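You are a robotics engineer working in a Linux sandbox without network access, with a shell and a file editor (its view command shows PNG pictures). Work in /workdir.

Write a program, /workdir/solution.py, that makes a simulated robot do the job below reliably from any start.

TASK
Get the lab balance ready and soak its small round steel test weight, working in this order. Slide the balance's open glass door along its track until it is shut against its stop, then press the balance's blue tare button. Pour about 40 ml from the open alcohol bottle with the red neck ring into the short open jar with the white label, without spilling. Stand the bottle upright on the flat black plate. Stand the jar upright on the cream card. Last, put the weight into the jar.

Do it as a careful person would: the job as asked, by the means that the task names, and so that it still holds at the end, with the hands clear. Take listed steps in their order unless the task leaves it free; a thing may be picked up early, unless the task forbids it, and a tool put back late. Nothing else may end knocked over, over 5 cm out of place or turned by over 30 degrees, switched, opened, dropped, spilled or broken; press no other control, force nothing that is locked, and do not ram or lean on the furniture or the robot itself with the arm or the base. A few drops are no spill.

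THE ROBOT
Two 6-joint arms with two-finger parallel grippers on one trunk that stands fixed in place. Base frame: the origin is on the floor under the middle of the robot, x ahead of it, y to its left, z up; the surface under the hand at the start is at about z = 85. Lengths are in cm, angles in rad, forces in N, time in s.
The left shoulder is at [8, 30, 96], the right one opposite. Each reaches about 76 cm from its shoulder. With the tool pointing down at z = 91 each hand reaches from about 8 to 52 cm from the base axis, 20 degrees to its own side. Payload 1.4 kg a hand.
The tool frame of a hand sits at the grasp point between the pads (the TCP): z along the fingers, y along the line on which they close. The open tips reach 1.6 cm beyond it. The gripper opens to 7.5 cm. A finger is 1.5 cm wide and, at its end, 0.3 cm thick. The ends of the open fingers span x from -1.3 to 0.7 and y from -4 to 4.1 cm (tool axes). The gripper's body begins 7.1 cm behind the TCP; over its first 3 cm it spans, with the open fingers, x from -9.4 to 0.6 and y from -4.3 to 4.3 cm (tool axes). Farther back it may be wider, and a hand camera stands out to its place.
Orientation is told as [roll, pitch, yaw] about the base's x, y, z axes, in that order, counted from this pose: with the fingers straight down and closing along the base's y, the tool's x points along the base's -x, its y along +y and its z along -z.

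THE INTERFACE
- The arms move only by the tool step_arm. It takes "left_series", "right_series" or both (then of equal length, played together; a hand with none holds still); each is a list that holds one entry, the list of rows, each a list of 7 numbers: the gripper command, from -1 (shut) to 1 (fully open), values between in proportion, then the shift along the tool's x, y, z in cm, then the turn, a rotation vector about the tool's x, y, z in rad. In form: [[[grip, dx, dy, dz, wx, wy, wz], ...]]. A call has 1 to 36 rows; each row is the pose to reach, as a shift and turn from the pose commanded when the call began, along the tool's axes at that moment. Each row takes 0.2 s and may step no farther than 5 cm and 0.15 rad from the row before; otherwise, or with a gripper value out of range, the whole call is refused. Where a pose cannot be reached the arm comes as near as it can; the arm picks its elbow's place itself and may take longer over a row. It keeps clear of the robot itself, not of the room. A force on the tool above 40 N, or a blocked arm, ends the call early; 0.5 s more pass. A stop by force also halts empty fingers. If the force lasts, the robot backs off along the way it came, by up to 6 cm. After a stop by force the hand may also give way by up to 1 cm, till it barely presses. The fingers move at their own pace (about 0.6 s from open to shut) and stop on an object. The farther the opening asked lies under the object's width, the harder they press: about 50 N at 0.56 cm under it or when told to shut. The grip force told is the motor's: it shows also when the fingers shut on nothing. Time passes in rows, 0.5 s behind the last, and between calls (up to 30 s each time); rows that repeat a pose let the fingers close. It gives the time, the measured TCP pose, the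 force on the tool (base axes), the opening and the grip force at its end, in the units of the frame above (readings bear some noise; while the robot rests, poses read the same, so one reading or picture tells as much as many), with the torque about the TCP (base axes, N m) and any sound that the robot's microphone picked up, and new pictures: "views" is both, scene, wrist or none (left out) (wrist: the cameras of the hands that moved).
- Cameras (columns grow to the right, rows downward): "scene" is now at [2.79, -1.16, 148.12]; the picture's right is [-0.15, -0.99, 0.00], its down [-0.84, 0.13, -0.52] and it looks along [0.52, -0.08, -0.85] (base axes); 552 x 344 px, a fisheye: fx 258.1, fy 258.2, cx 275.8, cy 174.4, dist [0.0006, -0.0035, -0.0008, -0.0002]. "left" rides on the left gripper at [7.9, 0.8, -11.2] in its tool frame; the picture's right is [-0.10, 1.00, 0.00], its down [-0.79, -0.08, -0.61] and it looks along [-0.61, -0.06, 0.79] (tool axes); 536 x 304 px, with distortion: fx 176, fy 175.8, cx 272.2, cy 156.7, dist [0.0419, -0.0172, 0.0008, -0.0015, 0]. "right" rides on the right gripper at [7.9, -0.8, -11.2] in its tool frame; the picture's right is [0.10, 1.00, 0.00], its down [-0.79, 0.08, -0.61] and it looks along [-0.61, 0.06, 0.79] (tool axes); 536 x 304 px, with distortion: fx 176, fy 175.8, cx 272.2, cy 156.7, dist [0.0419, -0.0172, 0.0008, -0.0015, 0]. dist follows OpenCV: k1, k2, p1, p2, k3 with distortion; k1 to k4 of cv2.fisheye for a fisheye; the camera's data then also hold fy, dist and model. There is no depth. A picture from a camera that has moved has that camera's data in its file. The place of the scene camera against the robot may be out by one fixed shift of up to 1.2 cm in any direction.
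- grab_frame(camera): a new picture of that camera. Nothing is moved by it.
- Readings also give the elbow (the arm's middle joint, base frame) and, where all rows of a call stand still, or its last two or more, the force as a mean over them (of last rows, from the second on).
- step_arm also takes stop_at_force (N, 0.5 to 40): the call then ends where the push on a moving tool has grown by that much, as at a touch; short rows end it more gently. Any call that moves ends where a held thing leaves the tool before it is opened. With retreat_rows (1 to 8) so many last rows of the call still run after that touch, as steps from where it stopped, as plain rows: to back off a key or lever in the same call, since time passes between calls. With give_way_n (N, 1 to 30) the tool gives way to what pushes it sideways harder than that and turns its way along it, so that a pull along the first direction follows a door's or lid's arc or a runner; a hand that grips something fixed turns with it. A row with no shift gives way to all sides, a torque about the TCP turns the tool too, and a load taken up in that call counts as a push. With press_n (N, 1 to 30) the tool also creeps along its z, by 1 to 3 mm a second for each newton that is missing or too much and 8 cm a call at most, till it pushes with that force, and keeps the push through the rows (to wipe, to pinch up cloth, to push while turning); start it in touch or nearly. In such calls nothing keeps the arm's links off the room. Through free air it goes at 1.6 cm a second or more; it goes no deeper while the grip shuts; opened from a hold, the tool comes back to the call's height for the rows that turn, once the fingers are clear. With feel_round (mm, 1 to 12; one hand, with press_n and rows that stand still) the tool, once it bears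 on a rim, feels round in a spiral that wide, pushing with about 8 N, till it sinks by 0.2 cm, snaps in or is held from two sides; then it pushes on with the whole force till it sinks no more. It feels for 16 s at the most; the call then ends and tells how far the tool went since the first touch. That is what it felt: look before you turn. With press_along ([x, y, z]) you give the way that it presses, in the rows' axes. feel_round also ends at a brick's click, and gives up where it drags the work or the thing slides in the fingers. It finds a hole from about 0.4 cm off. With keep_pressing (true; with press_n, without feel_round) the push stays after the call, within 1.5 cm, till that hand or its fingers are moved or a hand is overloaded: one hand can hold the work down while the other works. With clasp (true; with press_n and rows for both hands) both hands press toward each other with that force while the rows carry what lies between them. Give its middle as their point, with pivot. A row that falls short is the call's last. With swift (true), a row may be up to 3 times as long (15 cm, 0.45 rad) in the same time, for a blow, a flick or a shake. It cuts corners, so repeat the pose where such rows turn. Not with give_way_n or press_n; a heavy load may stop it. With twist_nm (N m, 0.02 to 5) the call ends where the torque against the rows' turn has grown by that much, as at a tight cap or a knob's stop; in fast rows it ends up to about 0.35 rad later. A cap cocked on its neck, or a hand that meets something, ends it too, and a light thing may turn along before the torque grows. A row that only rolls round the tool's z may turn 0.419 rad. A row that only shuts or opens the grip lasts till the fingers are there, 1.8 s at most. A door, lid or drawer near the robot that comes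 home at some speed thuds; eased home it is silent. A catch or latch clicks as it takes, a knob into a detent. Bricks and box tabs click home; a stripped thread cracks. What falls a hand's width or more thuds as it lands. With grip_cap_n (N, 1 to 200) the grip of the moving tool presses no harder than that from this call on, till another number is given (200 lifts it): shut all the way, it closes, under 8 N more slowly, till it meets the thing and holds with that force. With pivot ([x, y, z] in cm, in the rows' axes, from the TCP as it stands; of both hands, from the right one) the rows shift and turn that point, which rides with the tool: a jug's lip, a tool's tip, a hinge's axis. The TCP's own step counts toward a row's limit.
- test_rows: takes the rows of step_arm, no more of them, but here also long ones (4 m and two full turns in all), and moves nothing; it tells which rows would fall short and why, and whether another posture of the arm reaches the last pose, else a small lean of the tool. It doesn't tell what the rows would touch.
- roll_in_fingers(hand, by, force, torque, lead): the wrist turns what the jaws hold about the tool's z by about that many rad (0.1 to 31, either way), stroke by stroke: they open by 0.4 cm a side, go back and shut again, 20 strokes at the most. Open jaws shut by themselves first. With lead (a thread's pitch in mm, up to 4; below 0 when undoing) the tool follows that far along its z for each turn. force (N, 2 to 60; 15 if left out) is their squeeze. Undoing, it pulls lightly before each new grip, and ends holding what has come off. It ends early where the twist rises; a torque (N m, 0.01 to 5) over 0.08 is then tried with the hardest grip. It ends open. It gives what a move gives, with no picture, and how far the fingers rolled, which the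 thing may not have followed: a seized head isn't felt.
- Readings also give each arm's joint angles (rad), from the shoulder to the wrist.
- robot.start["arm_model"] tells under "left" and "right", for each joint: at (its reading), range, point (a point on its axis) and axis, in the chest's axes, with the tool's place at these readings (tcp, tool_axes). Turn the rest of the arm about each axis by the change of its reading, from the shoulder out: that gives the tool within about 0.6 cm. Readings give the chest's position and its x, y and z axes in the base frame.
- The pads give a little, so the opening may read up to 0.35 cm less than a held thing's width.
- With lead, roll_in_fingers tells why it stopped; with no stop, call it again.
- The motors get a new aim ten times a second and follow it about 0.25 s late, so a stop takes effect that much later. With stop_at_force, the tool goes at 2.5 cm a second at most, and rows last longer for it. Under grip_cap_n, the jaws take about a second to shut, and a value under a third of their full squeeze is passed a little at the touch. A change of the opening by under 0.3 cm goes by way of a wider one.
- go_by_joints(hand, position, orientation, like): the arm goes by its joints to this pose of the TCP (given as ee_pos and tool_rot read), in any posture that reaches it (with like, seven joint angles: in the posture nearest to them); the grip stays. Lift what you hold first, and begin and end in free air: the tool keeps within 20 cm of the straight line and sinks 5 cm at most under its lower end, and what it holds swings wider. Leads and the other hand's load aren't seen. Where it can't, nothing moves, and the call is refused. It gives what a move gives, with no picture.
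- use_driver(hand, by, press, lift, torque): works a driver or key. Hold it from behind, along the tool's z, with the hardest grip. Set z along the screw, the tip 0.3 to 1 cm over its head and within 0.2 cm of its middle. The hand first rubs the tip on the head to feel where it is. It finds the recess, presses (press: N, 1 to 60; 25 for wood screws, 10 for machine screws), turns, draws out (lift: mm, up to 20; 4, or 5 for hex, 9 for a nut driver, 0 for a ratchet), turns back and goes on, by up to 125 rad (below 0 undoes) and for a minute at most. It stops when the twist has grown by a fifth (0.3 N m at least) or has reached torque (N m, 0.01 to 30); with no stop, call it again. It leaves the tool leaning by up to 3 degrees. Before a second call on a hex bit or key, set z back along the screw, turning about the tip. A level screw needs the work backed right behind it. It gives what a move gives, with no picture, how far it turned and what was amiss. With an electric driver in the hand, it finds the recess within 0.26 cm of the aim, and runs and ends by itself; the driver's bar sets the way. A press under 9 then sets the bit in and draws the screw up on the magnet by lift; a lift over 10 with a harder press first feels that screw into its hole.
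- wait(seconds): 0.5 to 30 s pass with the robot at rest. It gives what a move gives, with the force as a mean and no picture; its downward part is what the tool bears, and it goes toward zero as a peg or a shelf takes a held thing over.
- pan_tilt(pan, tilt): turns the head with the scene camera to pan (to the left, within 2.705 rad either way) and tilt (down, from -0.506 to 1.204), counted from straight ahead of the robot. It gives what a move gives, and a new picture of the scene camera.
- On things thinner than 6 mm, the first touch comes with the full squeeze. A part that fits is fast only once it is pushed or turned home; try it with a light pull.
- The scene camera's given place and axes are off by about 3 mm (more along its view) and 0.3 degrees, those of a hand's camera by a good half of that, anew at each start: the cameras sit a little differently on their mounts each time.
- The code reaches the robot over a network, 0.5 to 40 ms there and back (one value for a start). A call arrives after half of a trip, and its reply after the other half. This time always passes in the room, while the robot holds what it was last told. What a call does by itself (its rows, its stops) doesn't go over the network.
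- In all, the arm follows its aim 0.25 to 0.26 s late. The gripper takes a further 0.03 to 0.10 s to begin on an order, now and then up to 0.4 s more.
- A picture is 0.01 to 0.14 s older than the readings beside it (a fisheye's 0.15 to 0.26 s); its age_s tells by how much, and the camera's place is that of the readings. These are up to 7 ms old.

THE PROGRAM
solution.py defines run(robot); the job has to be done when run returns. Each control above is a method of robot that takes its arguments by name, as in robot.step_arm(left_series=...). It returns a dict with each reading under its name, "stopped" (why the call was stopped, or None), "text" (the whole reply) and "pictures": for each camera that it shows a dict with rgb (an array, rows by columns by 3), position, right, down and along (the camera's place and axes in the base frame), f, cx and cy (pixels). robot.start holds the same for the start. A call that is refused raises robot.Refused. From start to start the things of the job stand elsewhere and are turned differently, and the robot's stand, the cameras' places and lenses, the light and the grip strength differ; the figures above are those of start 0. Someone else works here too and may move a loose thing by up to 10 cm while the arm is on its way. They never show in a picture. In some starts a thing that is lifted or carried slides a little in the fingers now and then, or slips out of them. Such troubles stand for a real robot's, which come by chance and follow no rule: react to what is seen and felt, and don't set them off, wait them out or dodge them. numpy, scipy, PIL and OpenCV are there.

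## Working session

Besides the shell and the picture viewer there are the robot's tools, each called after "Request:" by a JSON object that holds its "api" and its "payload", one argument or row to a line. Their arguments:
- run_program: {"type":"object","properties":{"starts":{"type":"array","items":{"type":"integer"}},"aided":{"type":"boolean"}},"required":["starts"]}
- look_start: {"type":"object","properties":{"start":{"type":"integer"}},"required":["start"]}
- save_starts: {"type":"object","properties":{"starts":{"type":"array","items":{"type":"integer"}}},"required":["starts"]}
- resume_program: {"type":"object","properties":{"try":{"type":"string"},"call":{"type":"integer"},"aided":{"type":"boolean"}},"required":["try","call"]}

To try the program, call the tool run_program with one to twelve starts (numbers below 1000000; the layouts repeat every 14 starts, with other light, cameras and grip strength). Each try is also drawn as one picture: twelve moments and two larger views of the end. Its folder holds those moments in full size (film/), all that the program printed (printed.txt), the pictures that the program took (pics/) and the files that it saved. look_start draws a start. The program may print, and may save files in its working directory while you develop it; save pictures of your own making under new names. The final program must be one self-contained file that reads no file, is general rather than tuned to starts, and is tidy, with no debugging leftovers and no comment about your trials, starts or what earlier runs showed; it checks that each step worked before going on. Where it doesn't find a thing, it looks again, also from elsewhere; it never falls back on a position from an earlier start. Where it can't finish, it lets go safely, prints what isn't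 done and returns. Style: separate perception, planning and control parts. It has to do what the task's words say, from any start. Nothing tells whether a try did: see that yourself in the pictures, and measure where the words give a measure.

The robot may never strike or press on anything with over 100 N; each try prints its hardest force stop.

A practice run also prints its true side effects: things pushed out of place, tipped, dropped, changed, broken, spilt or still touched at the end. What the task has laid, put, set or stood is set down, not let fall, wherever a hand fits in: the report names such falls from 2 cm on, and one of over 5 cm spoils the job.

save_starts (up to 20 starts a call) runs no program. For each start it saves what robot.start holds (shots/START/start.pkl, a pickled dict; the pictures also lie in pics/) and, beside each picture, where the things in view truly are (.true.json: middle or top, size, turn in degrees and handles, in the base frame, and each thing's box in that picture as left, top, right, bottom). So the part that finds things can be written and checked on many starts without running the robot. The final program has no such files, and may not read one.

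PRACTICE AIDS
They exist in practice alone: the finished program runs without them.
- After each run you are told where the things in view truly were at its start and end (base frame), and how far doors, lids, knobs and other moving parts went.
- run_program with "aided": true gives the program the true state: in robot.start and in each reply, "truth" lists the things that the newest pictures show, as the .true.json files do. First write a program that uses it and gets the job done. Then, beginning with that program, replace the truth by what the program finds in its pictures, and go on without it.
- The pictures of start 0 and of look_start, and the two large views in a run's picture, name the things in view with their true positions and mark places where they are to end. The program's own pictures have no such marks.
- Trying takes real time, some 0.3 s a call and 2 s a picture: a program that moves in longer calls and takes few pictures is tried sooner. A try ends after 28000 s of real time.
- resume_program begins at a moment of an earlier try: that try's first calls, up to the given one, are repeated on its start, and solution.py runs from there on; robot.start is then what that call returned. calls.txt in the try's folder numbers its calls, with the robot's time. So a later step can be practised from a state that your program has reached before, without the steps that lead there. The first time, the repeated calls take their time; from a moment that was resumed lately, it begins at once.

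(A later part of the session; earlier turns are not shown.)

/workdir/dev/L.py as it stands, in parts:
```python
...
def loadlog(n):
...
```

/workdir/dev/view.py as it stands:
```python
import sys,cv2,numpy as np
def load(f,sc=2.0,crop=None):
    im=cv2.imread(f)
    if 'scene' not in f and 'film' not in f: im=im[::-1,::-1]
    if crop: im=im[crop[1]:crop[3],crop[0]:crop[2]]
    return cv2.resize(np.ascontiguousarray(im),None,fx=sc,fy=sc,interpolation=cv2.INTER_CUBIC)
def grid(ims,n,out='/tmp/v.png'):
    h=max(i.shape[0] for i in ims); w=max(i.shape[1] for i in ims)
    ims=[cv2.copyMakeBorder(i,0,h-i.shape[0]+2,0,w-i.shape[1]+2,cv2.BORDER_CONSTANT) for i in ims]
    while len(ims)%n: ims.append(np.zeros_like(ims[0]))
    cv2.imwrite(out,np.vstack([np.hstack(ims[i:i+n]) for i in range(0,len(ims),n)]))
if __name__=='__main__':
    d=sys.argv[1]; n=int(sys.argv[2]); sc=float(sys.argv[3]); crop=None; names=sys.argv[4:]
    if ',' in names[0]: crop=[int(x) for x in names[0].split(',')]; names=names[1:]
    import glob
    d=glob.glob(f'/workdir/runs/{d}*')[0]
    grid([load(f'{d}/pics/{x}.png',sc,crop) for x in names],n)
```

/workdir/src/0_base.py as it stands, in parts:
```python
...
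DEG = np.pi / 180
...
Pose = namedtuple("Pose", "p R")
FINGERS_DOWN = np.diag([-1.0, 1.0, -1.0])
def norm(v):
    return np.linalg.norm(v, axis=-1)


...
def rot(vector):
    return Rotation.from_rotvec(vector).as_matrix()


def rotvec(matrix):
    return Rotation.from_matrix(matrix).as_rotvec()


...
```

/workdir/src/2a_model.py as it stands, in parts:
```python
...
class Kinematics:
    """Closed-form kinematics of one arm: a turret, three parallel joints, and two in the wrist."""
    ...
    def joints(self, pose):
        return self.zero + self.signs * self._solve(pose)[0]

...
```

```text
truly, parts that move: lab balance side door slides from 0 (shut) to 108 (open) mm: 108 at the start, -0 to 108 on the way, 7.6 at the end; white print button slides from 0 (shut) to 4 (open) mm: -0 at the start, -0 to -0 on the way, -0 at the end; printer power switch turns from 0 (shut) to 90 (open) degrees: 90 at the start, 90 to 90 on the way, 90 at the end; curing box drawer slides from 0 (shut) to 160 (open) mm: 0 at the start, 0 to 0 on the way, 0 at the end; lab balance tare button slides from 0 (shut) to 2 (open) mm: -0 at the start, -0 to 1.3 on the way, -0 at the end; curing time dial turns from 0 (shut) to 180 (open) degrees: 0 at the start, 0 to 0 on the way, 0 at the end
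, the hardest at 47 N']
   [151 weight mid] None ['stops so far: 2, the hardest at 47 N']
   [152 weight mid] None ['stops so far: 2, the hardest at 47 N']
   [153 weight mid] None ['stops so far: 2, the hardest at 47 N']
  left 1.89
   [155 weight at] None ['stops so far: 2, the hardest at 47 N']
  opening 2.22 hand moved [-0.01 -0.03  0.  ] [-0.02  0.05  0.  ] 1
   [157 weight shut] None ['stops so far: 2, the hardest at 47 N']
  lifted [-0.87 -0.14 -1.87] [-0.17  1.04  0.39]
   [158 weight shut] None ['stops so far: 2, the hardest at 47 N']
   [159 weight shut] None ['stops so far: 2, the hardest at 47 N']
   true-read [ 0.17 -0.28  0.06] tilt 1 1.32 open 2.19 t 186.9
   [162 to dip] stopped in row 18 (left hand): the held thing left the tool; the commanded pose is now the measured one ['heard: thud', 'stops so far: 2, the hardest at 47 N', 'stopped in row 18 (left hand): the held thing left the tool; the commanded pose is now the measured one']
  travel False to dip [-0.48 23.8  -0.15] [ 0.07  2.16 29.03] n 42 zmax 99.87
   [163 to dip] None ['stops so far: 2, the hardest at 47 N']
   [164 to dip] None ['stops so far: 2, the hardest at 47 N']
   [165 to dip] None ['stops so far: 2, the hardest at 47 N']
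   true-read [ -2.6   35.86 -10.1 ] tilt 1 0.63 open 0.01 t 198.9
   [168 above jar] None ['stops so far: 2, the hardest at 47 N']
   [169 above jar] None ['stops so far: 2, the hardest at 47 N']
  dip 1.2 [-0.19  0.03 -0.09] [85.0, 88.7]
   true-read [-2.7  35.87 -9.1 ] tilt 1 0.35 open 0.01 t 201.1
   [171 dip1] None ['stops so far: 2, the hardest at 47 N']
   [172 dip1] None ['stops so far: 2, the hardest at 47 N']
  MOVED jar [52.7  9.7 85. ] [52.4 10.  84.9] dip4
  dip 3.5 [-0.27  0.01 -0.44] [85.0, 88.7]
   true-read [-2.61 35.89 -6.44] tilt 1 0.69 open 0.01 t 203.6
   [174 dip4] None ['stops so far: 2, the hardest at 47 N']
  MOVED jar [52.4 10.  84.9] [52.1 10.2 84.8] dip6
  dip 5.5 [0.06 0.13 0.02] [85.0, 88.7]
   true-read [-2.96 35.76 -4.92] tilt 1 0.18 open 0.01 t 205.2
   [176 dip6] None ['stops so far: 2, the hardest at 47 N']
   [177 dip6] None ['stops so far: 2, the hardest at 47 N']
   [178 dip6] None ['stops so far: 2, the hardest at 47 N']
  hand moved [-0.03  0.04  0.77]
   [180 dropped] None ['stops so far: 2, the hardest at 47 N']
  MOVED jar [52.1 10.2 84.9] [52.6  9.8 85. ] out
   [182 park] None ['stops so far: 2, the hardest at 47 N']
  travel True park [-0.07  0.16  0.28] [ 0.24  0.27 -0.22] n 53 zmax 101.0
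calls 182 cpu 11.7

start 12: the program ran to its end; ended at 217 s after 180 calls; force stops 0; side effects: tip jar is still touched; picture: runs/009_start12/film.png
truly, at the start (base frame, cm): lab balance side door middle [80.1, -9.1, 104.2], slid to 10.8 (shut 0.0, open 10.8); lab balance tare button middle [72.4, 12.6, 91.1], slid to -0.0 (shut 0.0, open 0.2); alcohol bottle middle [71.2, -21.9, 91.4], turned 10.0 degrees; nozzle tip jar middle [55.4, 14.3, 89.4], turned -89.0 degrees; black shim plate middle [57.9, -22.6, 85.1], turned 172.0 degrees; lot card middle [58.4, -2.8, 85.0], turned -107.0 degrees; test weight middle [61.5, 26.0, 86.8], turned 177.0 degrees; lab beaker middle [66.0, -35.0, 89.7], turned -90.0 degrees; nozzle tip middle [60.0, -50.0, 86.5], turned -90.0 degrees; nozzle tip middle [60.0, -53.0, 86.5], turned -90.0 degrees; nozzle tip middle [60.0, -56.0, 86.5], turned -90.0 degrees; pre-inked stamp middle [60.0, 60.0, 88.7], turned -90.0 degrees; sponge middle [71.0, -51.0, 86.6]; curing box cord middle [80.8, 34.4, 85.8]
truly, at the end (base frame, cm): lab balance side door middle [74.7, 0.2, 104.2], slid to 0.0 (shut 0.0, open 10.8); lab balance tare button middle [72.4, 12.6, 91.1], slid to -0.0 (shut 0.0, open 0.2); alcohol bottle middle [57.9, -22.6, 91.7], turned 11.0 degrees; nozzle tip jar middle [17.5, 49.3, 95.6], turned -8.0 degrees; black shim plate middle [57.9, -22.6, 85.1], turned 172.0 degrees; lot card middle [58.4, -2.8, 85.0], turned -107.0 degrees
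truly, parts that move: lab balance side door slides from 0 (shut) to 108 (open) mm: 108 at the start, -0 to 108 on the way, 0 at the end; lab balance tare button slides from 0 (shut) to 2 (open) mm: -0 at the start, -0 to 2 on the way, -0 at the end; printer power switch turns from 0 (shut) to 90 (open) degrees: 90 at the start, 90 to 90 on the way, 90 at the end; white print button slides from 0 (shut) to 4 (open) mm: -0 at the start, -0 to -0 on the way, -0 at the end; curing box drawer slides from 0 (shut) to 160 (open) mm: 0 at the start, 0 to 0 on the way, 0 at the end; curing time dial turns from 0 (shut) to 180 (open) degrees: 0 at the start, 0 to 0 on the way, 0 at the end
9] [-0.22  0.31 -0.03]
   true-read [-0.99  0.55 -0.39] tilt 78 78.11 open 6.16 t 112.8
  tilt 84 [0.15 0.13 0.53] [0.15 0.13 0.53] [ 0.39 -0.57 -0.19]
   true-read [-1.03  0.54 -0.34] tilt 84 83.79 open 6.16 t 114.4
  back 65 [-0.02 -0.03 -0.04]
   true-read [-0.58  0.39 -0.55] tilt 66 65.44 open 6.16 t 122.3
  back 35 [-0.05  0.01 -0.2 ]
   true-read [-0.37  0.37 -0.83] tilt 35 34.89 open 6.16 t 124.5
  back 0 [-0.09 -0.02  0.49]
   true-read [ 0.06  0.25 -0.79] tilt 0 0.32 open 6.16 t 126.9
  travel True to plate [ 0.04 -0.05  0.09] [ 0.04 -0.28  0.09] n 40 zmax 94.77
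   true-read [-0.04  0.15  0.01] tilt 0 0.29 open 6.16 t 135.4
   true-read [0.03 0.14 0.15] tilt 1 0.57 open 6.16 t 138.6
  down [-0.03 -0.14 -0.15] [85.3, 98.1]
  hand moved [-0.04  0.05 -0.05] [-0.02  0.11 -0.  ]
  travel True park [-0.01  0.1   0.14] [-0.21  0.11 -0.9 ] n 42 zmax 101.0
PICK jar left 5.0 -17.62 58.0
  travel True to jar [ 0.17 -0.12 -0.16] [ 0.27 -0.07  0.18] n 46 zmax 101.06
  left 0.15
  opening 5.38 hand moved [0.01 0.   0.01] [-0.06  0.02 -0.1 ] 0
  lifted [ 0.27 -0.1   0.3 ] [-0.27 -0.64 -0.1 ]
   true-read [-0.02  0.14 -0.07] tilt 0 0.15 open 5.38 t 160.3
  travel True to card [0.11 0.   0.41] [ 0.05 -0.71 -0.06] n 18 zmax 91.73
   true-read [ 0.03  0.32 -0.2 ] tilt 1 0.26 open 5.38 t 164.4
   true-read [ 0.08  0.29 -0.13] tilt 1 1.32 open 5.38 t 167.6
  down [ 0.11 -0.19  0.23] [85.0, 93.9]
  MOVED jar [58.4 -2.8 85. ] [58.7 -2.7 85. ] released card
  hand moved [0.07 0.06 0.1 ] [-0.11 -0.07  0.02]
PICK weight left 3.8 -4.11 50.0
  travel True to weight [ 0.04 -0.16  0.28] [ 0.12 -0.32 -0.3 ] n 23 zmax 92.08
  left 0.12
  opening 2.24 hand moved [0.22 0.   0.15] [ 0.06 -0.23  0.2 ] 2
  lifted [ 0.   -0.02 -0.2 ] [-0.08  0.46 -0.13]
   true-read [ 0.01 -0.2  -0.09] tilt 2 0.47 open 2.24 t 184.7
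  travel True to dip [-0.11 -0.01  0.5 ] [ 0.06 -0.17 -0.1 ] n 34 zmax 101.38
   true-read [-0.05  0.25 -0.17] tilt 2 0.12 open 2.24 t 193.6
  dip 1.2 [0.06 0.16 0.37] [94.2, 97.9]
   true-read [-0.07  0.13 -0.37] tilt 2 0.26 open 2.24 t 196.1
  dip 3.5 [-0.08  0.17 -0.1 ] [91.6, 95.3]
   true-read [-0.02  0.12 -0.2 ] tilt 2 0.14 open 2.24 t 198.8
  dip 5.5 [ 0.5  -0.2   0.68] [90.3, 94.1]
   true-read [-0.08  0.14 -0.2 ] tilt 2 1.89 open 2.24 t 201.3
  hand moved [-0.4   0.31  0.25]
  MOVED jar [58.8 -2.7 84.9] [58.7 -2.6 88.5] out
  travel True park [-0.03  0.16 -0.31] [-0.05  0.67  0.17] n 66 zmax 101.0
  MOVED jar [58.7 -2.6 88.5] [17.5 49.3 90.4] end
calls 180 cpu 8.9

start 13: the program ran to its end; ended at 209 s after 185 calls; force stops 0; side effects: none; picture: runs/009_start13/film.png
truly, at the start (base frame, cm): lab balance side door middle [57.3, -56.0, 104.2], slid to 10.8 (shut 0.0, open 10.8); alcohol bottle middle [43.6, -53.7, 91.4], turned -134.0 degrees; nozzle tip jar middle [53.8, -30.8, 89.4], turned 108.0 degrees; black shim plate middle [32.3, -49.3, 85.1], turned 0.0 degrees; lot card middle [40.2, -39.8, 85.0], turned 173.0 degrees; test weight middle [63.4, -10.3, 86.8], turned -179.0 degrees; balance pan middle [69.8, -48.3, 94.3], turned 165.0 degrees; lab beaker middle [29.0, -64.3, 89.7], turned -135.0 degrees; lab balance middle [70.5, -45.8, 100.5], turned 165.0 degrees
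truly, at the end (base frame, cm): lab balance side door middle [60.0, -45.8, 104.2], slid to 0.13 (shut 0.0, open 10.8); lab balance tare button middle [67.1, -35.2, 91.1], slid to -0.0 (shut 0.0, open 0.2); alcohol bottle middle [32.7, -49.7, 91.7], turned -158.0 degrees; black shim plate middle [32.3, -49.3, 85.1], turned 0.0 degrees; test weight middle [65.9, -11.3, 86.8], turned 178.0 degrees; curing box cord middle [88.6, -25.7, 85.8]; curing box plug middle [89.0, -32.4, 90.2], turned -135.0 degrees; balance pan middle [69.8, -48.4, 94.3], turned 165.0 degrees; pre-inked stamp middle [91.9, 7.1, 88.7], turned -135.0 degrees; lab balance middle [70.5, -45.8, 100.5], turned 165.0 degrees; curing box drawer middle [104.4, -13.8, 88.2], slid to 0.0 (shut 0.0, open 16.0)
truly, parts that move: lab balance side door slides from 0 (shut) to 108 (open) mm: 108 at the start, -0 to 108 on the way, 1.3 at the end; white print button slides from 0 (shut) to 4 (open) mm: -0 at the start, -0 to -0 on the way, -0 at the end; printer power switch turns from 0 (shut) to 90 (open) degrees: 90 at the start, 90 to 90 on the way, 90 at the end; lab balance tare button slides from 0 (shut) to 2 (open) mm: -0 at the start, -0 to 1 on the way, -0 at the end; curing box drawer slides from 0 (shut) to 160 (open) mm: 0 at the start, 0 to 0 on the way, 0 at the end
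1 open 5.93 t 92.8
  back 65 [ 0.08 -0.11 -0.13]
   true-read [0.82 0.83 0.14] tilt 65 64.97 open 5.93 t 100.9
  back 35 [0.05 0.03 0.2 ]
   true-read [0.4  0.61 0.18] tilt 35 34.84 open 5.93 t 103.2
  back 0 [-0.1  -0.15 -0.19]
   true-read [0.14 0.15 0.19] tilt 0 0.35 open 5.93 t 105.6
  travel True to plate [ 0.05 -0.06  0.18] [-0.03 -0.43 -0.31] n 20 zmax 94.57
   true-read [ 0.34  0.56 -0.28] tilt 1 0.43 open 5.93 t 109.2
   true-read [ 0.43  0.38 -0.2 ] tilt 2 1.67 open 5.93 t 112.5
  down [ 0.35 -0.17  0.21] [85.3, 98.2]
  MOVED bottle [ 32.3 -49.3  85.3] [ 32.7 -49.7  85.3] released plate
  hand moved [ 0.05 -0.04  0.03] [ 0.04 -0.15 -0.08]
PICK jar right 4.8 -0.96 58.0
  travel True to jar [-0.    0.26 -0.09] [ 0.2  -0.39 -0.02] n 25 zmax 93.4
  left 0.12
  opening 5.31 hand moved [ 0.   -0.04 -0.04] [-0.09  0.17 -0.03] 0
  lifted [ 0.25 -0.05  0.25] [-0.37 -0.46 -0.18]
   true-read [-0.06  0.02 -0.09] tilt 0 0.39 open 5.31 t 131.4
  travel True to card [-0.08  0.04  0.21] [ 0.08 -0.35  0.08] n 16 zmax 91.91
   true-read [-0.02  0.36 -0.21] tilt 4 0.36 open 5.31 t 134.8
   true-read [ 0.04  0.37 -0.18] tilt 6 2.22 open 5.31 t 138.2
  down [ 0.65 -0.16  0.39] [84.9, 94.4]
  MOVED jar [ 40.2 -39.8  85. ] [ 41.4 -39.8  85. ] released card
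  hand moved [-0.02  0.08  0.01] [-0.03  0.01  0.18]
PICK weight right 4.8 18.94 38.0
  travel True to weight [-1.26 -0.09 -1.15] [-0.23  0.96 -0.08] n 34 zmax 92.88
  left 2.28
  MOVED weight [ 63.4 -10.3  85. ] [ 64.2 -10.7  85. ] weight shut
  opening 0.0 hand moved [0.02 0.03 0.03] [-0.05 -0.14  0.05] 0
PICK weight right 4.8 18.35 38.0
  travel True to weight [-1.22 -0.19 -1.16] [-0.13  1.12 -0.07] n 8 zmax 92.88
  left 2.35
  MOVED weight [ 64.2 -10.7  85. ] [ 65.2 -11.1  85. ] weight shut
  opening 0.0 hand moved [ 0.22 -0.12  0.04] [-0.22 -0.5  -0.16] 0
PICK weight right 4.4 17.71 44.0
  travel True to weight [-1.23 -0.17 -1.89] [-0.29  1.59  0.08] n 8 zmax 92.5
  left 2.02
  MOVED weight [ 65.2 -11.1  85. ] [ 65.9 -11.3  85. ] weight shut
  opening 0.0 hand moved [-0.04  0.03 -0.05] [0.1  0.09 0.  ] 0
Traceback (most recent call last):
  File "solution.py", line 924, in run
    _run(robot)
    ~~~~^^^^^^^
  File "solution.py", line 897, in run
    Job(robot).run()
    ~~~~~~~~~~~~~~^^
  File "solution.py", line 890, in run
    arm = self.pick('weight', [lambda s, h: P.dipping(s, h, W.places['jar'])])
  File "solution.py", line 809, in pick
    raise Failed('pick')
<run_path>.Failed: pick

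calls 185 cpu 14.3
```

```bash
cd /workdir; grep -n "reach\|stopped\|MOVED.*near\|MOVED.*before\|MOVED.*above\|MOVED.*tilt\|MOVED.*mid" runs/009*/printed.txt | cut -c1-420 | head -50
```

```text
runs/009_start11/printed.txt:53:   [119 jar mid] stopped in row 3 (left hand): the force on the tool passed its limit at 47 N (the readings are from after the stop); the commanded pose is now the measured one ['stops so far: 1, the hardest at 47 N', 'stopped in row 3 (left hand): the force on the tool passed its limit at 47 N (the readings are from after the stop); the commanded pose is now the measured one']
runs/009_start11/printed.txt:54:   [120 jar mid] stopped in row 8 (left hand): the force on the tool passed its limit at 40 N (the readings are from after the stop); the commanded pose is now the measured one ['stops so far: 2, the hardest at 47 N', 'stopped in row 8 (left hand): the force on the tool passed its limit at 40 N (the readings are from after the stop); the commanded pose is now the measured one']
runs/009_start11/printed.txt:95:   [162 to dip] stopped in row 18 (left hand): the held thing left the tool; the commanded pose is now the measured one ['heard: thud', 'stops so far: 2, the hardest at 47 N', 'stopped in row 18 (left hand): the held thing left the tool; the commanded pose is now the measured one']
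runs/009_start7/printed.txt:74:  MOVED jar [ 52.2 -14.1  85. ] [ 52.5 -14.   84.8] above jar
runs/009_start8/printed.txt:65:  MOVED weight [46.8 38.8 85. ] [51.3 34.6 85. ] weight near
```

```bash
cd /workdir; for s in 1 3 4 7 11 13; do echo == $s; sed -n '1,/^TARE/p' runs/009_start$s/printed.txt | grep -v "travel" | cut -c1-150; done
```

```text
== 1
DOOR right 4.5 29.89 119.89 78.0
0.11
0.1
  mid [-2.31  0.02 -0.14] 1.73 [-0.6, -1.4, -0.8]
   [20 knobmid] None ['heard: thud']
  push 1.0 [-0.44 -0.06  0.15] [-0.   -0.11 -0.66] -0.0 [-1.87  0.15  1.2 ] [-0.02  0.04  0.  ]
  push 3.0 [-0.29 -0.09  0.15] [ 0.28 -0.28 -0.45] -0.0 [-3.63  0.7  -0.9 ] [-0.02  0.04  0.  ]
  free [-0.88  0.09 -0.42] -0.0
  gap 0.0
TARE left 4.79 -41.36 50.0 0.0
== 3
DOOR left 3.22 14.89 119.89 78.0
0.08
0.5
  mid [-3.57  0.45  0.14] 3.2 [5.8, -7.9, 3.3]
   [24 knobmid] None ['heard: thud']
  push 1.0 [-0.37  0.45 -0.  ] [-0.12 -0.01 -0.66] -0.0 [-4.94  0.64  1.7 ] [-0.02  0.04  0.  ]
  push 3.0 [-0.22  0.4  -0.05] [ 0.46  0.54 -0.57] -0.0 [-0.88  4.89 -0.8 ] [-0.02  0.04  0.  ]
  free [-0.84  0.47 -0.07] 0.49
  gap 0.39
TARE left 4.95 -52.38 45.0 0.0
== 4
DOOR left 4.1 29.89 119.89 94.0
0.13
0.65
  mid [-3.18  0.43 -0.06] 3.35 [1.9, -5.6, 1.5]
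  push 1.0 [-0.06  0.34 -0.37] [0.24 0.65 0.33] 0.37 [-5.32  0.17 -0.8 ] [-0.    0.06  0.  ]
   [26 knobend] None ['heard: thud']
  push 3.0 [ 0.32  0.29 -0.35] [0.34 1.14 1.6 ] -0.0 [-0.92  5.83 -4.8 ] [-0.02  0.04  0.  ]
  free [-0.86  0.41 -0.41] 1.06
  gap 0.73
TARE left 4.45 -2.15 40.0 -24.4
== 7
DOOR right 4.5 29.89 119.89 78.0
0.07
0.15
  mid [-2.43  0.02  0.22] 2.06 [3.0, -0.5, 2.8]
   [22 knobmid] None ['heard: thud']
  push 1.0 [ 0.42  0.03 -0.01] [0.28 0.05 0.51] -0.0 [-0.83 -3.45 -0.6 ] [-0.02  0.04  0.  ]
  push 3.0 [ 0.56  0.05 -0.06] [0.2  0.46 0.84] -0.0 [-1.72  2.03 -1.  ] [-0.02  0.04  0.  ]
  free [-0.21  0.04 -0.01] 0.14
  gap 0.2
TARE left 4.89 -35.03 50.0 0.0
== 11
DOOR left 4.1 29.89 119.89 94.0
0.09
0.27
  mid [-2.65  0.23 -0.16] 2.57 [5.8, -6.4, -0.1]
  push 1.0 [ 0.03  0.21 -0.44] [0.35 0.59 0.16] 0.11 [-5.96 -0.73 -0.5 ] [0.03 0.03 0.  ]
  push 3.0 [ 0.29  0.14 -0.48] [0.4  0.95 0.91] -0.0 [-0.54  3.88 -3.2 ] [-0.02  0.04  0.  ]
  free [-0.58  0.26 -0.51] 0.76
  gap 0.76
TARE left 4.69 -32.22 50.0 0.0
== 13
DOOR right 4.5 -15.0 75.0 78.0
0.14
0.14
  mid [-2.16  0.06 -0.1 ] 2.2 [-2.6, 0.8, -0.2]
   [19 knobmid] None ['heard: thud']
  push 1.0 [ 0.11  0.09 -0.22] [0.18 0.57 0.22] -0.0 [-2.75  5.99 -0.6 ] [0.   0.07 0.  ]
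  push 3.0 [ 0.23  0.07 -0.21] [0.16 0.51 0.33] -0.0 [-2.5   3.16  0.4 ] [0.   0.07 0.  ]
  free [-0.45  0.08 -0.16] 0.13
  gap 0.13
TARE right 3.15 -49.89 60.0 0.0
```

```bash
cd /workdir/dev; cat > lib.py <<'E'
import sys,time,json,pickle,glob,os
_here=os.path.dirname(__file__)
_src=''
for f in sorted(os.listdir('/workdir/src')):
    if f.endswith('.py'): _src+=open('/workdir/src/'+f).read()
open('/tmp/sol.py','w').write(_src)
sys.path.insert(0,'/tmp')
from sol import *
from L import loadlog,pics,img
from view import grid
NAMES={'bottle':'alcohol bottle','jar':'nozzle tip jar','beaker':'lab beaker','weight':'test weight','plate':'black shim plate','card':'lot card'}
def readings(r): return r['_readings'] or r
def pose_of(r,side):
    r=readings(r); return Pose(np.array(r[side+'_ee_pos'],float),Rotation.from_euler('xyz',r[side+'_tool_rot']).as_matrix()@FINGERS_DOWN)
np.set_printoptions(precision=2,suppress=True,linewidth=200)
E
python3 - <<'E'
from lib import *
for run,side in (('009_start7','left'),('009_start13','right')):
    L=loadlog(run); st=L[0][1]
    K=Kinematics(st['arm_model'][side],np.array(st['chest position']))
    cmd=pose_of(st,side)
    for i,(t,r,a) in enumerate(L):
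        if a and a['tool']=='step_arm' and side+'_series' in a['args']:
            rows=np.array(a['args'][side+'_series'][0]); row=rows[-1]
            cmd=Pose(cmd.p+cmd.R@row[1:4],cmd.R@rot(row[4:]))
            p=pose_of(r,side)
            if 138<i<160: print(i,t,len(rows),'t',r['time'],'cmd',cmd.p,'err',p.p-cmd.p,'dq',(K.joints(p)-K.joints(cmd))/DEG,'q',K.joints(p),r[side+'_ft_force'])
    print(K.limits.T)
E
```

```text
139 to weight 14 t 173.2 cmd [46.68 18.86 91.35] err [-0.08  0.09 -0.75] dq [-0.56 -0.88  5.4  -8.21 -1.08  0.39] q [ 0.26  0.11  2.24 -0.07  1.56 -0.01] [-0.2, -0.3, 2.6]
140 to weight 4 t 174.6 cmd [46.73 18.1  92.04] err [-0.26  0.19 -1.23] dq [-0.52 -0.51  5.57 -7.84 -0.88  0.25] q [ 0.28  0.11  2.22 -0.05  1.57 -0.  ] [-2.7, 1.9, -0.9]
143 weight near 4 t 176.1 cmd [48.61 17.63 89.95] err [-0.41  0.2  -1.06] dq [-0.31 -0.56  5.35 -7.44 -0.5   0.23] q [ 0.28  0.21  2.18 -0.11  1.57 -0.  ] [-3.4, 1.3, 0.3]
144 weight near 4 t 177.5 cmd [48.38 17.68 90.56] err [-0.45  0.14 -1.87] dq [-0.4   0.56  5.44 -7.82 -0.88  0.49] q [ 0.28  0.21  2.18 -0.1   1.57  0.  ] [0.9, -0.3, -4.9]
146 weight mid 5 t 179.1 cmd [50.19 17.22 88.85] err [-0.32  0.08 -1.02] dq [-0.29 -0.21  4.86 -7.25 -0.64  0.85] q [ 0.28  0.29  2.13 -0.15  1.57 -0.  ] [-2.4, 1.5, -0.9]
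147 weight mid 4 t 180.4 cmd [50.11 17.43 89.27] err [-0.4   0.01 -1.62] dq [-0.04  0.55  5.02 -7.59 -0.29  0.67] q [ 0.28  0.29  2.13 -0.14  1.57 -0.  ] [0.3, -0.5, -2.0]
148 weight mid 4 t 181.8 cmd [50.19 17.4  89.75] err [-0.61  0.15 -2.  ] dq [-0.41  0.7   5.47 -7.67 -1.1   0.48] q [ 0.28  0.28  2.14 -0.14  1.56 -0.  ] [0.5, 0.4, -2.0]
149 weight mid 4 t 183.2 cmd [50.14 17.23 89.74] err [-0.48  0.31 -1.87] dq [-0.63  0.66  5.27 -7.54 -1.05  0.45] q [ 0.28  0.28  2.14 -0.14  1.57 -0.  ] [-0.3, 0.3, -1.9]
150 weight mid 4 t 184.5 cmd [50.09 17.05 89.74] err [-0.46  0.24 -1.9 ] dq [-0.44  0.72  5.39 -7.9  -0.72  0.63] q [ 0.28  0.29  2.14 -0.14  1.57  0.  ] [-0.7, 1.1, -2.7]
152 weight at 4 t 186.1 cmd [50.09 17.05 89.74] err [-0.47  0.2  -1.89] dq [-0.41  0.71  5.37 -7.88 -0.78  0.58] q [ 0.28  0.29  2.14 -0.14  1.57  0.  ] [0.6, 0.0, -0.2]
154 weight shut 5 t 187.8 cmd [49.78 17.12 91.07] err [-0.82  0.34 -2.59] dq [-0.43  1.09  5.67 -7.13 -0.69  0.65] q [ 0.28  0.25  2.15 -0.11  1.57  0.  ] [0.3, 0.1, -4.3]
155 weight shut 4 t 189.1 cmd [49.75 17.01 91.07] err [-0.82  0.45 -2.54] dq [-0.55  0.93  5.82 -7.25 -0.61  0.85] q [ 0.28  0.25  2.15 -0.11  1.56 -0.  ] [0.5, -0.2, -3.6]
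156 weight shut 4 t 190.5 cmd [49.75 17.01 91.07] err [-0.72  0.4  -2.43] dq [-0.61  0.97  5.55 -7.13 -0.98  0.35] q [ 0.28  0.25  2.14 -0.11  1.57 -0.01] [-1.2, 0.9, -3.7]
159 to dip 16 t 195.1 cmd [51.77  6.77 99.78] err [-0.8   0.79 -1.22] dq [-0.58 -3.54  8.75 -7.17 -0.55  0.11] q [0.46 0.31 1.63 0.35 1.57 0.  ] [-4.6, 2.5, -1.9]
[[-2.58 -1.54  0.03 -1.54  0.03 -2.06]
 [ 3.02  2.06  3.05  1.54  3.11  2.06]]
139 weight mid 5 t 155.9 cmd [ 61.35 -11.05  85.97] err [-0.05 -0.1   1.51] dq [ 0.56 -4.01  5.   -3.61  2.16 -0.28] q [0.33 0.92 0.99 0.62 1.57 0.  ] [-8.9, -2.9, 0.7]
140 weight mid 5 t 157.5 cmd [ 61.15 -10.45  85.98] err [ 0.13 -0.37  1.52] dq [ 0.21 -4.06  5.2  -4.03  2.01 -0.38] q [ 0.33  0.92  0.99  0.61  1.57 -0.  ] [-6.5, -3.2, -0.3]
141 weight mid 5 t 159.1 cmd [ 61.27 -10.82  85.97] err [ 0.19 -0.12  1.54] dq [ 0.25 -3.79  4.72 -3.95  1.32 -0.67] q [0.33 0.92 0.98 0.61 1.57 0.  ] [-5.3, -1.9, -0.2]
142 weight mid 5 t 160.6 cmd [ 61.28 -10.82  85.97] err [ 0.25 -0.03  1.52] dq [ 0.26 -3.68  4.64 -4.15  1.16 -0.49] q [0.33 0.92 0.98 0.61 1.57 0.  ] [-11.5, -4.1, -0.5]
144 weight at 4 t 162.4 cmd [ 61.28 -10.82  85.97] err [0.27 0.   1.55] dq [ 0.31 -3.73  4.71 -4.29  1.23 -0.55] q [0.33 0.92 0.98 0.61 1.57 0.  ] [-1.2, -0.2, 1.6]
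146 weight shut 4 t 164.2 cmd [ 61.28 -10.82  85.97] err [0.25 0.05 1.52] dq [ 0.36 -3.73  4.78 -4.36  1.27 -0.5 ] q [0.33 0.92 0.98 0.6  1.57 0.  ] [-1.8, -0.9, 2.0]
147 weight shut 7 t 166.2 cmd [ 58.67 -11.88  90.38] err [ 0.08  0.02 -0.19] dq [ 0.57 -1.87  4.45 -4.56  1.82 -0.45] q [ 0.33  0.78  1.13  0.62  1.57 -0.  ] [3.7, 0.9, -2.1]
149 to weight 4 t 168.2 cmd [ 58.67 -11.88  90.38] err [ 0.08  0.01 -0.2 ] dq [ 0.56 -1.87  4.48 -4.59  1.81 -0.45] q [ 0.33  0.78  1.13  0.62  1.57 -0.  ] [4.7, 1.6, -0.4]
150 to weight 1 t 169.0 cmd [ 59.78 -12.13  90.2 ] err [-0.02  0.17  1.52] dq [ 0.72 -4.21  5.4  -4.75  1.74 -0.55] q [0.32 0.78 1.07 0.64 1.57 0.01] [3.9, 1.7, 1.4]
151 to weight 4 t 170.4 cmd [ 59.8  -12.4   89.64] err [-0.07  0.15  1.12] dq [ 0.63 -3.79  5.36 -4.63  1.54 -0.15] q [0.32 0.8  1.07 0.64 1.57 0.01] [-11.8, -4.0, -2.6]
154 weight near 5 t 172.1 cmd [ 60.8  -11.44  87.79] err [ 0.22 -0.13  1.21] dq [ 0.36 -3.5   4.82 -4.35  1.91 -0.07] q [0.32 0.88 1.   0.64 1.57 0.  ] [-7.5, -3.0, -1.8]
155 weight near 5 t 173.6 cmd [ 60.86 -11.6   87.78] err [ 0.14 -0.13  1.05] dq [ 0.4  -3.42  4.95 -4.34  1.88 -0.26] q [ 0.32  0.88  1.    0.64  1.57 -0.  ] [-6.4, -2.1, -1.2]
157 weight mid 5 t 175.3 cmd [ 62.04 -11.2   85.91] err [-0.12 -0.24  1.61] dq [ 0.36 -4.51  5.76 -3.77  1.81 -0.41] q [0.32 0.95 0.93 0.65 1.57 0.01] [-7.4, -3.1, 0.7]
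158 weight mid 5 t 176.8 cmd [ 62.04 -11.22  85.91] err [ 0.13 -0.06  1.59] dq [ 0.39 -3.89  4.76 -3.69  1.69 -0.19] q [0.32 0.96 0.91 0.65 1.57 0.  ] [-8.0, -2.4, -1.2]
159 weight mid 5 t 178.4 cmd [ 62.12 -11.47  85.9 ] err [0.2  0.07 1.63] dq [ 0.34 -3.98  5.01 -4.19  1.2  -0.03] q [0.32 0.96 0.92 0.64 1.57 0.  ] [-0.9, 2.3, 1.6]
[[-2.58 -1.54  0.03 -1.54  0.03 -2.06]
 [ 3.02  2.06  3.05  1.54  3.11  2.06]]
```

```bash
cd /workdir/dev; python3 L.py 009_start11 3 1.0 "jar near" "jar mid" "jar at" "weight held" "weight at" "above jar"
```

```text
(no output)
```

View /tmp/v.png

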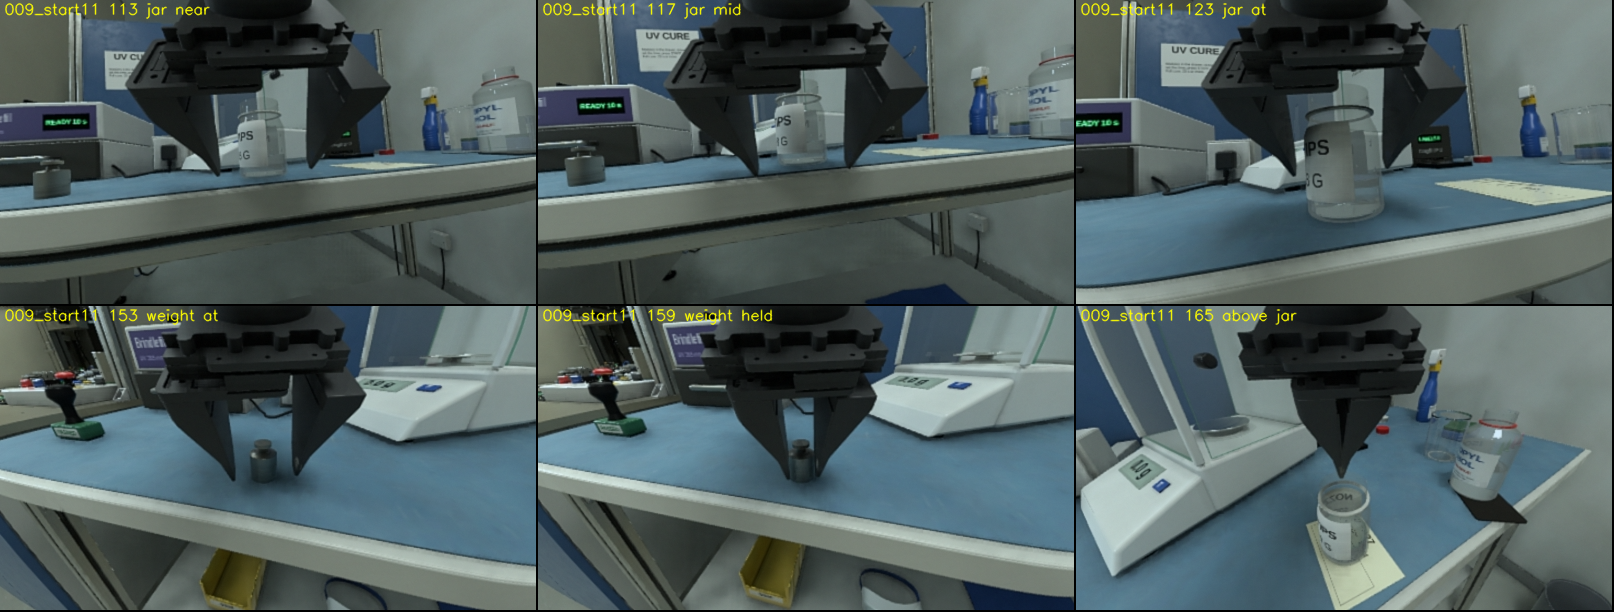

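```bash
cd /workdir/dev; python3 - <<'E'
from lib import *
for run,side in (('009_start7','left'),('009_start13','right'),('009_start11','left')):
    L=loadlog(run); st=L[0][1]
    K=Kinematics(st['arm_model'][side],np.array(st['chest position']))
    cmd=pose_of(st,side); k=0
    print(run)
    for i,(t,r,a) in enumerate(L):
        if a and a['tool']=='step_arm' and side+'_series' in a['args']:
            rows=np.array(a['args'][side+'_series'][0]); row=rows[-1]
            cmd=Pose(cmd.p+cmd.R@row[1:4],cmd.R@rot(row[4:]))
            p=pose_of(r,side)
            if len(rows)>12 and i<140: print(i,t,len(rows),'err',p.p-cmd.p,'rot',rotvec(p.R@cmd.R.T)/DEG,'turn %.2f'%norm(row[4:]))
E
```

```text
009_start7
32 tare 23 err [0.12 0.14 0.61] rot [-0.08 -0.77  0.57] turn 1.70
50 park 23 err [0.16 0.28 0.18] rot [ 0.54 -0.21 -0.76] turn 1.71
110 to jar 19 err [-0.28  0.25 -0.23] rot [0.18 0.5  0.28] turn 1.68
125 to card 14 err [-0.15  0.25  0.12] rot [0.35 0.14 0.27] turn 0.22
139 to weight 14 err [-0.08  0.09 -0.75] rot [-1.97 -3.29  0.02] turn 0.53
009_start13
18 knobmid 13 err [-0.4  -0.67  0.16] rot [-0.52  0.09 -0.94] turn 0.03
47 to bottle 20 err [-0.23  0.22 -0.25] rot [0.39 0.14 0.16] turn 0.35
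62 to pour 13 err [-0.38 -0.22 -1.38] rot [ 0.86  2.56 -0.7 ] turn 0.57
92 to plate 14 err [ 0.05  0.19 -0.54] rot [0.59 1.5  0.59] turn 0.91
104 to jar 13 err [-0.3   0.09 -0.04] rot [ 0.17 -0.33 -0.28] turn 0.92
119 to card 13 err [ 0.02  0.18 -0.25] rot [0.13 0.74 0.58] turn 0.41
131 to weight 15 err [ 0.06 -0.28  1.05] rot [-0.51 -3.58 -0.75] turn 0.84
009_start11
9 door 23 err [-0.33  0.06  0.63] rot [-0.2  -0.27  0.22] turn 1.25
24 knobmid 16 err [ 0.03 -0.95 -0.84] rot [ 0.21  0.83 -1.1 ] turn 0.04
34 tare 18 err [-0.07  0.23  0.55] rot [ 0.06 -1.   -0.09] turn 1.32
49 to bottle 19 err [-0.21  0.15  0.58] rot [-0.52 -0.55 -0.14] turn 0.41
64 to pour 23 err [-0.35  0.23 -1.47] rot [1.41 2.3  0.19] turn 0.03
65 to pour 23 err [-0.99 -0.01 -1.72] rot [-0.62  3.52 -0.03] turn 0.49
98 to plate 22 err [-0.35  0.32 -1.07] rot [1.66 1.78 0.07] turn 0.59
99 to plate 22 err [-0.39  0.55 -0.98] rot [ 1.38  1.26 -0.29] turn 0.09
111 to jar 15 err [ 0.09 -0.3  -1.77] rot [-3.05 -3.2   0.19] turn 0.75
129 to card 13 err [-9.75  3.76 -5.77] rot [-0.29 11.85  7.  ] turn 0.32
```

```bash
cd /workdir/dev; python3 - <<'E'
from lib import *
for run,side,lo,hi in (('009_start7','left',125,139),('009_start13','right',119,131),('009_start11','left',99,111)):
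    L=loadlog(run); st=L[0][1]
    K=Kinematics(st['arm_model'][side],np.array(st['chest position']))
    cmd=pose_of(st,side); k=0
    print(run)
    for i,(t,r,a) in enumerate(L):
        if a and a['tool']=='step_arm' and side+'_series' in a['args']:
            rows=np.array(a['args'][side+'_series'][0]); row=rows[-1]
            cmd=Pose(cmd.p+cmd.R@row[1:4],cmd.R@rot(row[4:]))
            p=pose_of(r,side)
            if lo<=i<=hi: print(i,t,len(rows),'t',r['time'],'err',p.p-cmd.p,'rot',rotvec(p.R@cmd.R.T)/DEG,'row',row,r[side+'_opening'])
    print([l for l in L[hi-3][1]['text'].split('\n') if not l.startswith(('left_','right_'))])
E
```

```text
009_start7
125 to card 14 t 158.3 err [-0.15  0.25  0.12] rot [0.35 0.14 0.27] row [ -1.    -6.48 -13.44  10.71   0.19  -0.01   0.11] 5.33
126 to card 1 t 159.1 err [-0.23 -0.03  0.32] rot [-0.02 -0.19 -0.11] row [-1.    1.46  0.51  0.23 -0.01  0.03 -0.01] 5.33
127 to card 1 t 159.9 err [-0.33  0.2  -0.22] rot [ 0.1   0.81 -0.16] row [-1.   -0.69 -0.14 -0.07 -0.01 -0.01  0.01] 5.33
130 above card 5 t 161.6 err [-0.06  0.01  0.46] rot [ 0.02  0.08 -0.14] row [-1.    1.46  0.1   0.85 -0.   -0.01  0.  ] 5.33
131 above card 5 t 163.1 err [ 0.49 -0.45  2.  ] rot [-1.64 -2.34  0.18] row [-1.    2.06 -0.19  0.6   0.01  0.03 -0.01] 5.33
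133 down card 4 t 164.6 err [ 0.58 -0.51  2.22] rot [-1.96 -2.67  0.3 ] row [1. 0. 0. 0. 0. 0. 0.] 7.5
135 released card 10 t 167.3 err [-0.15 -0.05 -1.09] rot [-1.1  -1.8   0.38] row [ 1.    3.1   0.22 -6.9   0.01  0.02  0.  ] 7.5
138 to weight 4 t 169.6 err [-0.2   0.   -1.23] rot [-1.   -1.66  0.33] row [0.33 0.   0.   0.   0.   0.   0.  ] 4.99
139 to weight 14 t 173.2 err [-0.08  0.09 -0.75] rot [-1.97 -3.29  0.02] row [  0.33   8.98  20.18 -17.3   -0.41   0.16  -0.29] 4.99
['taken']
009_start13
119 to card 13 t 134.8 err [ 0.02  0.18 -0.25] rot [0.13 0.74 0.58] row [ -1.     7.45  -9.44 -11.47   0.35   0.01   0.21] 5.31
122 above card 5 t 136.5 err [-0.13  0.07 -0.14] rot [0.29 0.71 0.11] row [-1.    1.47  0.26  1.22 -0.    0.   -0.01] 5.31
123 above card 5 t 138.2 err [ 0.94 -0.14  1.43] rot [-0.7  -2.92 -0.23] row [-1.    1.63 -0.22  0.42 -0.    0.03 -0.  ] 5.31
125 down card 4 t 139.6 err [ 0.92 -0.06  1.44] rot [-0.72 -2.91 -0.05] row [1. 0. 0. 0. 0. 0. 0.] 7.51
127 released card 10 t 142.3 err [ 0.42  0.02 -0.19] rot [-1.05 -3.44 -0.01] row [ 1.    3.94 -0.21 -6.93  0.01  0.04 -0.01] 7.51
130 to weight 4 t 144.4 err [ 0.3   0.03 -0.29] rot [-0.86 -3.09  0.03] row [0.33 0.   0.   0.   0.   0.   0.  ] 5.01
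131 to weight 15 t 148.1 err [ 0.06 -0.28  1.05] rot [-0.51 -3.58 -0.75] row [ 0.33 -9.36 34.04  9.68 -0.56  0.35 -0.52] 5.01
['taken']
009_start11
99 to plate 22 t 124.5 err [-0.39  0.55 -0.98] rot [ 1.38  1.26 -0.29] row [-1.   -6.4  -6.28 25.95  0.08  0.01  0.02] 5.9
102 above plate 5 t 126.1 err [-0.14  0.18  0.18] rot [ 0.5   0.59 -0.18] row [-1.    1.81  0.24  0.37 -0.01 -0.    0.  ] 5.9
103 above plate 7 t 128.1 err [ 0.59 -0.24  3.04] rot [-2.9  -2.92  0.37] row [-1.    2.94 -0.32  0.08  0.02  0.05  0.  ] 5.9
105 down plate 4 t 129.4 err [ 0.65 -0.22  3.17] rot [-2.93 -3.06  0.59] row [1. 0. 0. 0. 0. 0. 0.] 7.48
107 released plate 10 t 132.0 err [ 0.09  0.04 -1.03] rot [-2.52 -2.48  0.49] row [ 1.    1.89  0.   -7.33  0.    0.04 -0.01] 7.48
110 to jar 4 t 134.2 err [ 0.09  0.04 -1.03] rot [-2.5 -2.5  0.6] row [1. 0. 0. 0. 0. 0. 0.] 7.48
111 to jar 15 t 137.9 err [ 0.09 -0.3  -1.77] rot [-3.05 -3.2   0.19] row [  1.    10.78  24.14 -21.8   -0.63   0.29  -0.27] 7.48
['taken']
```

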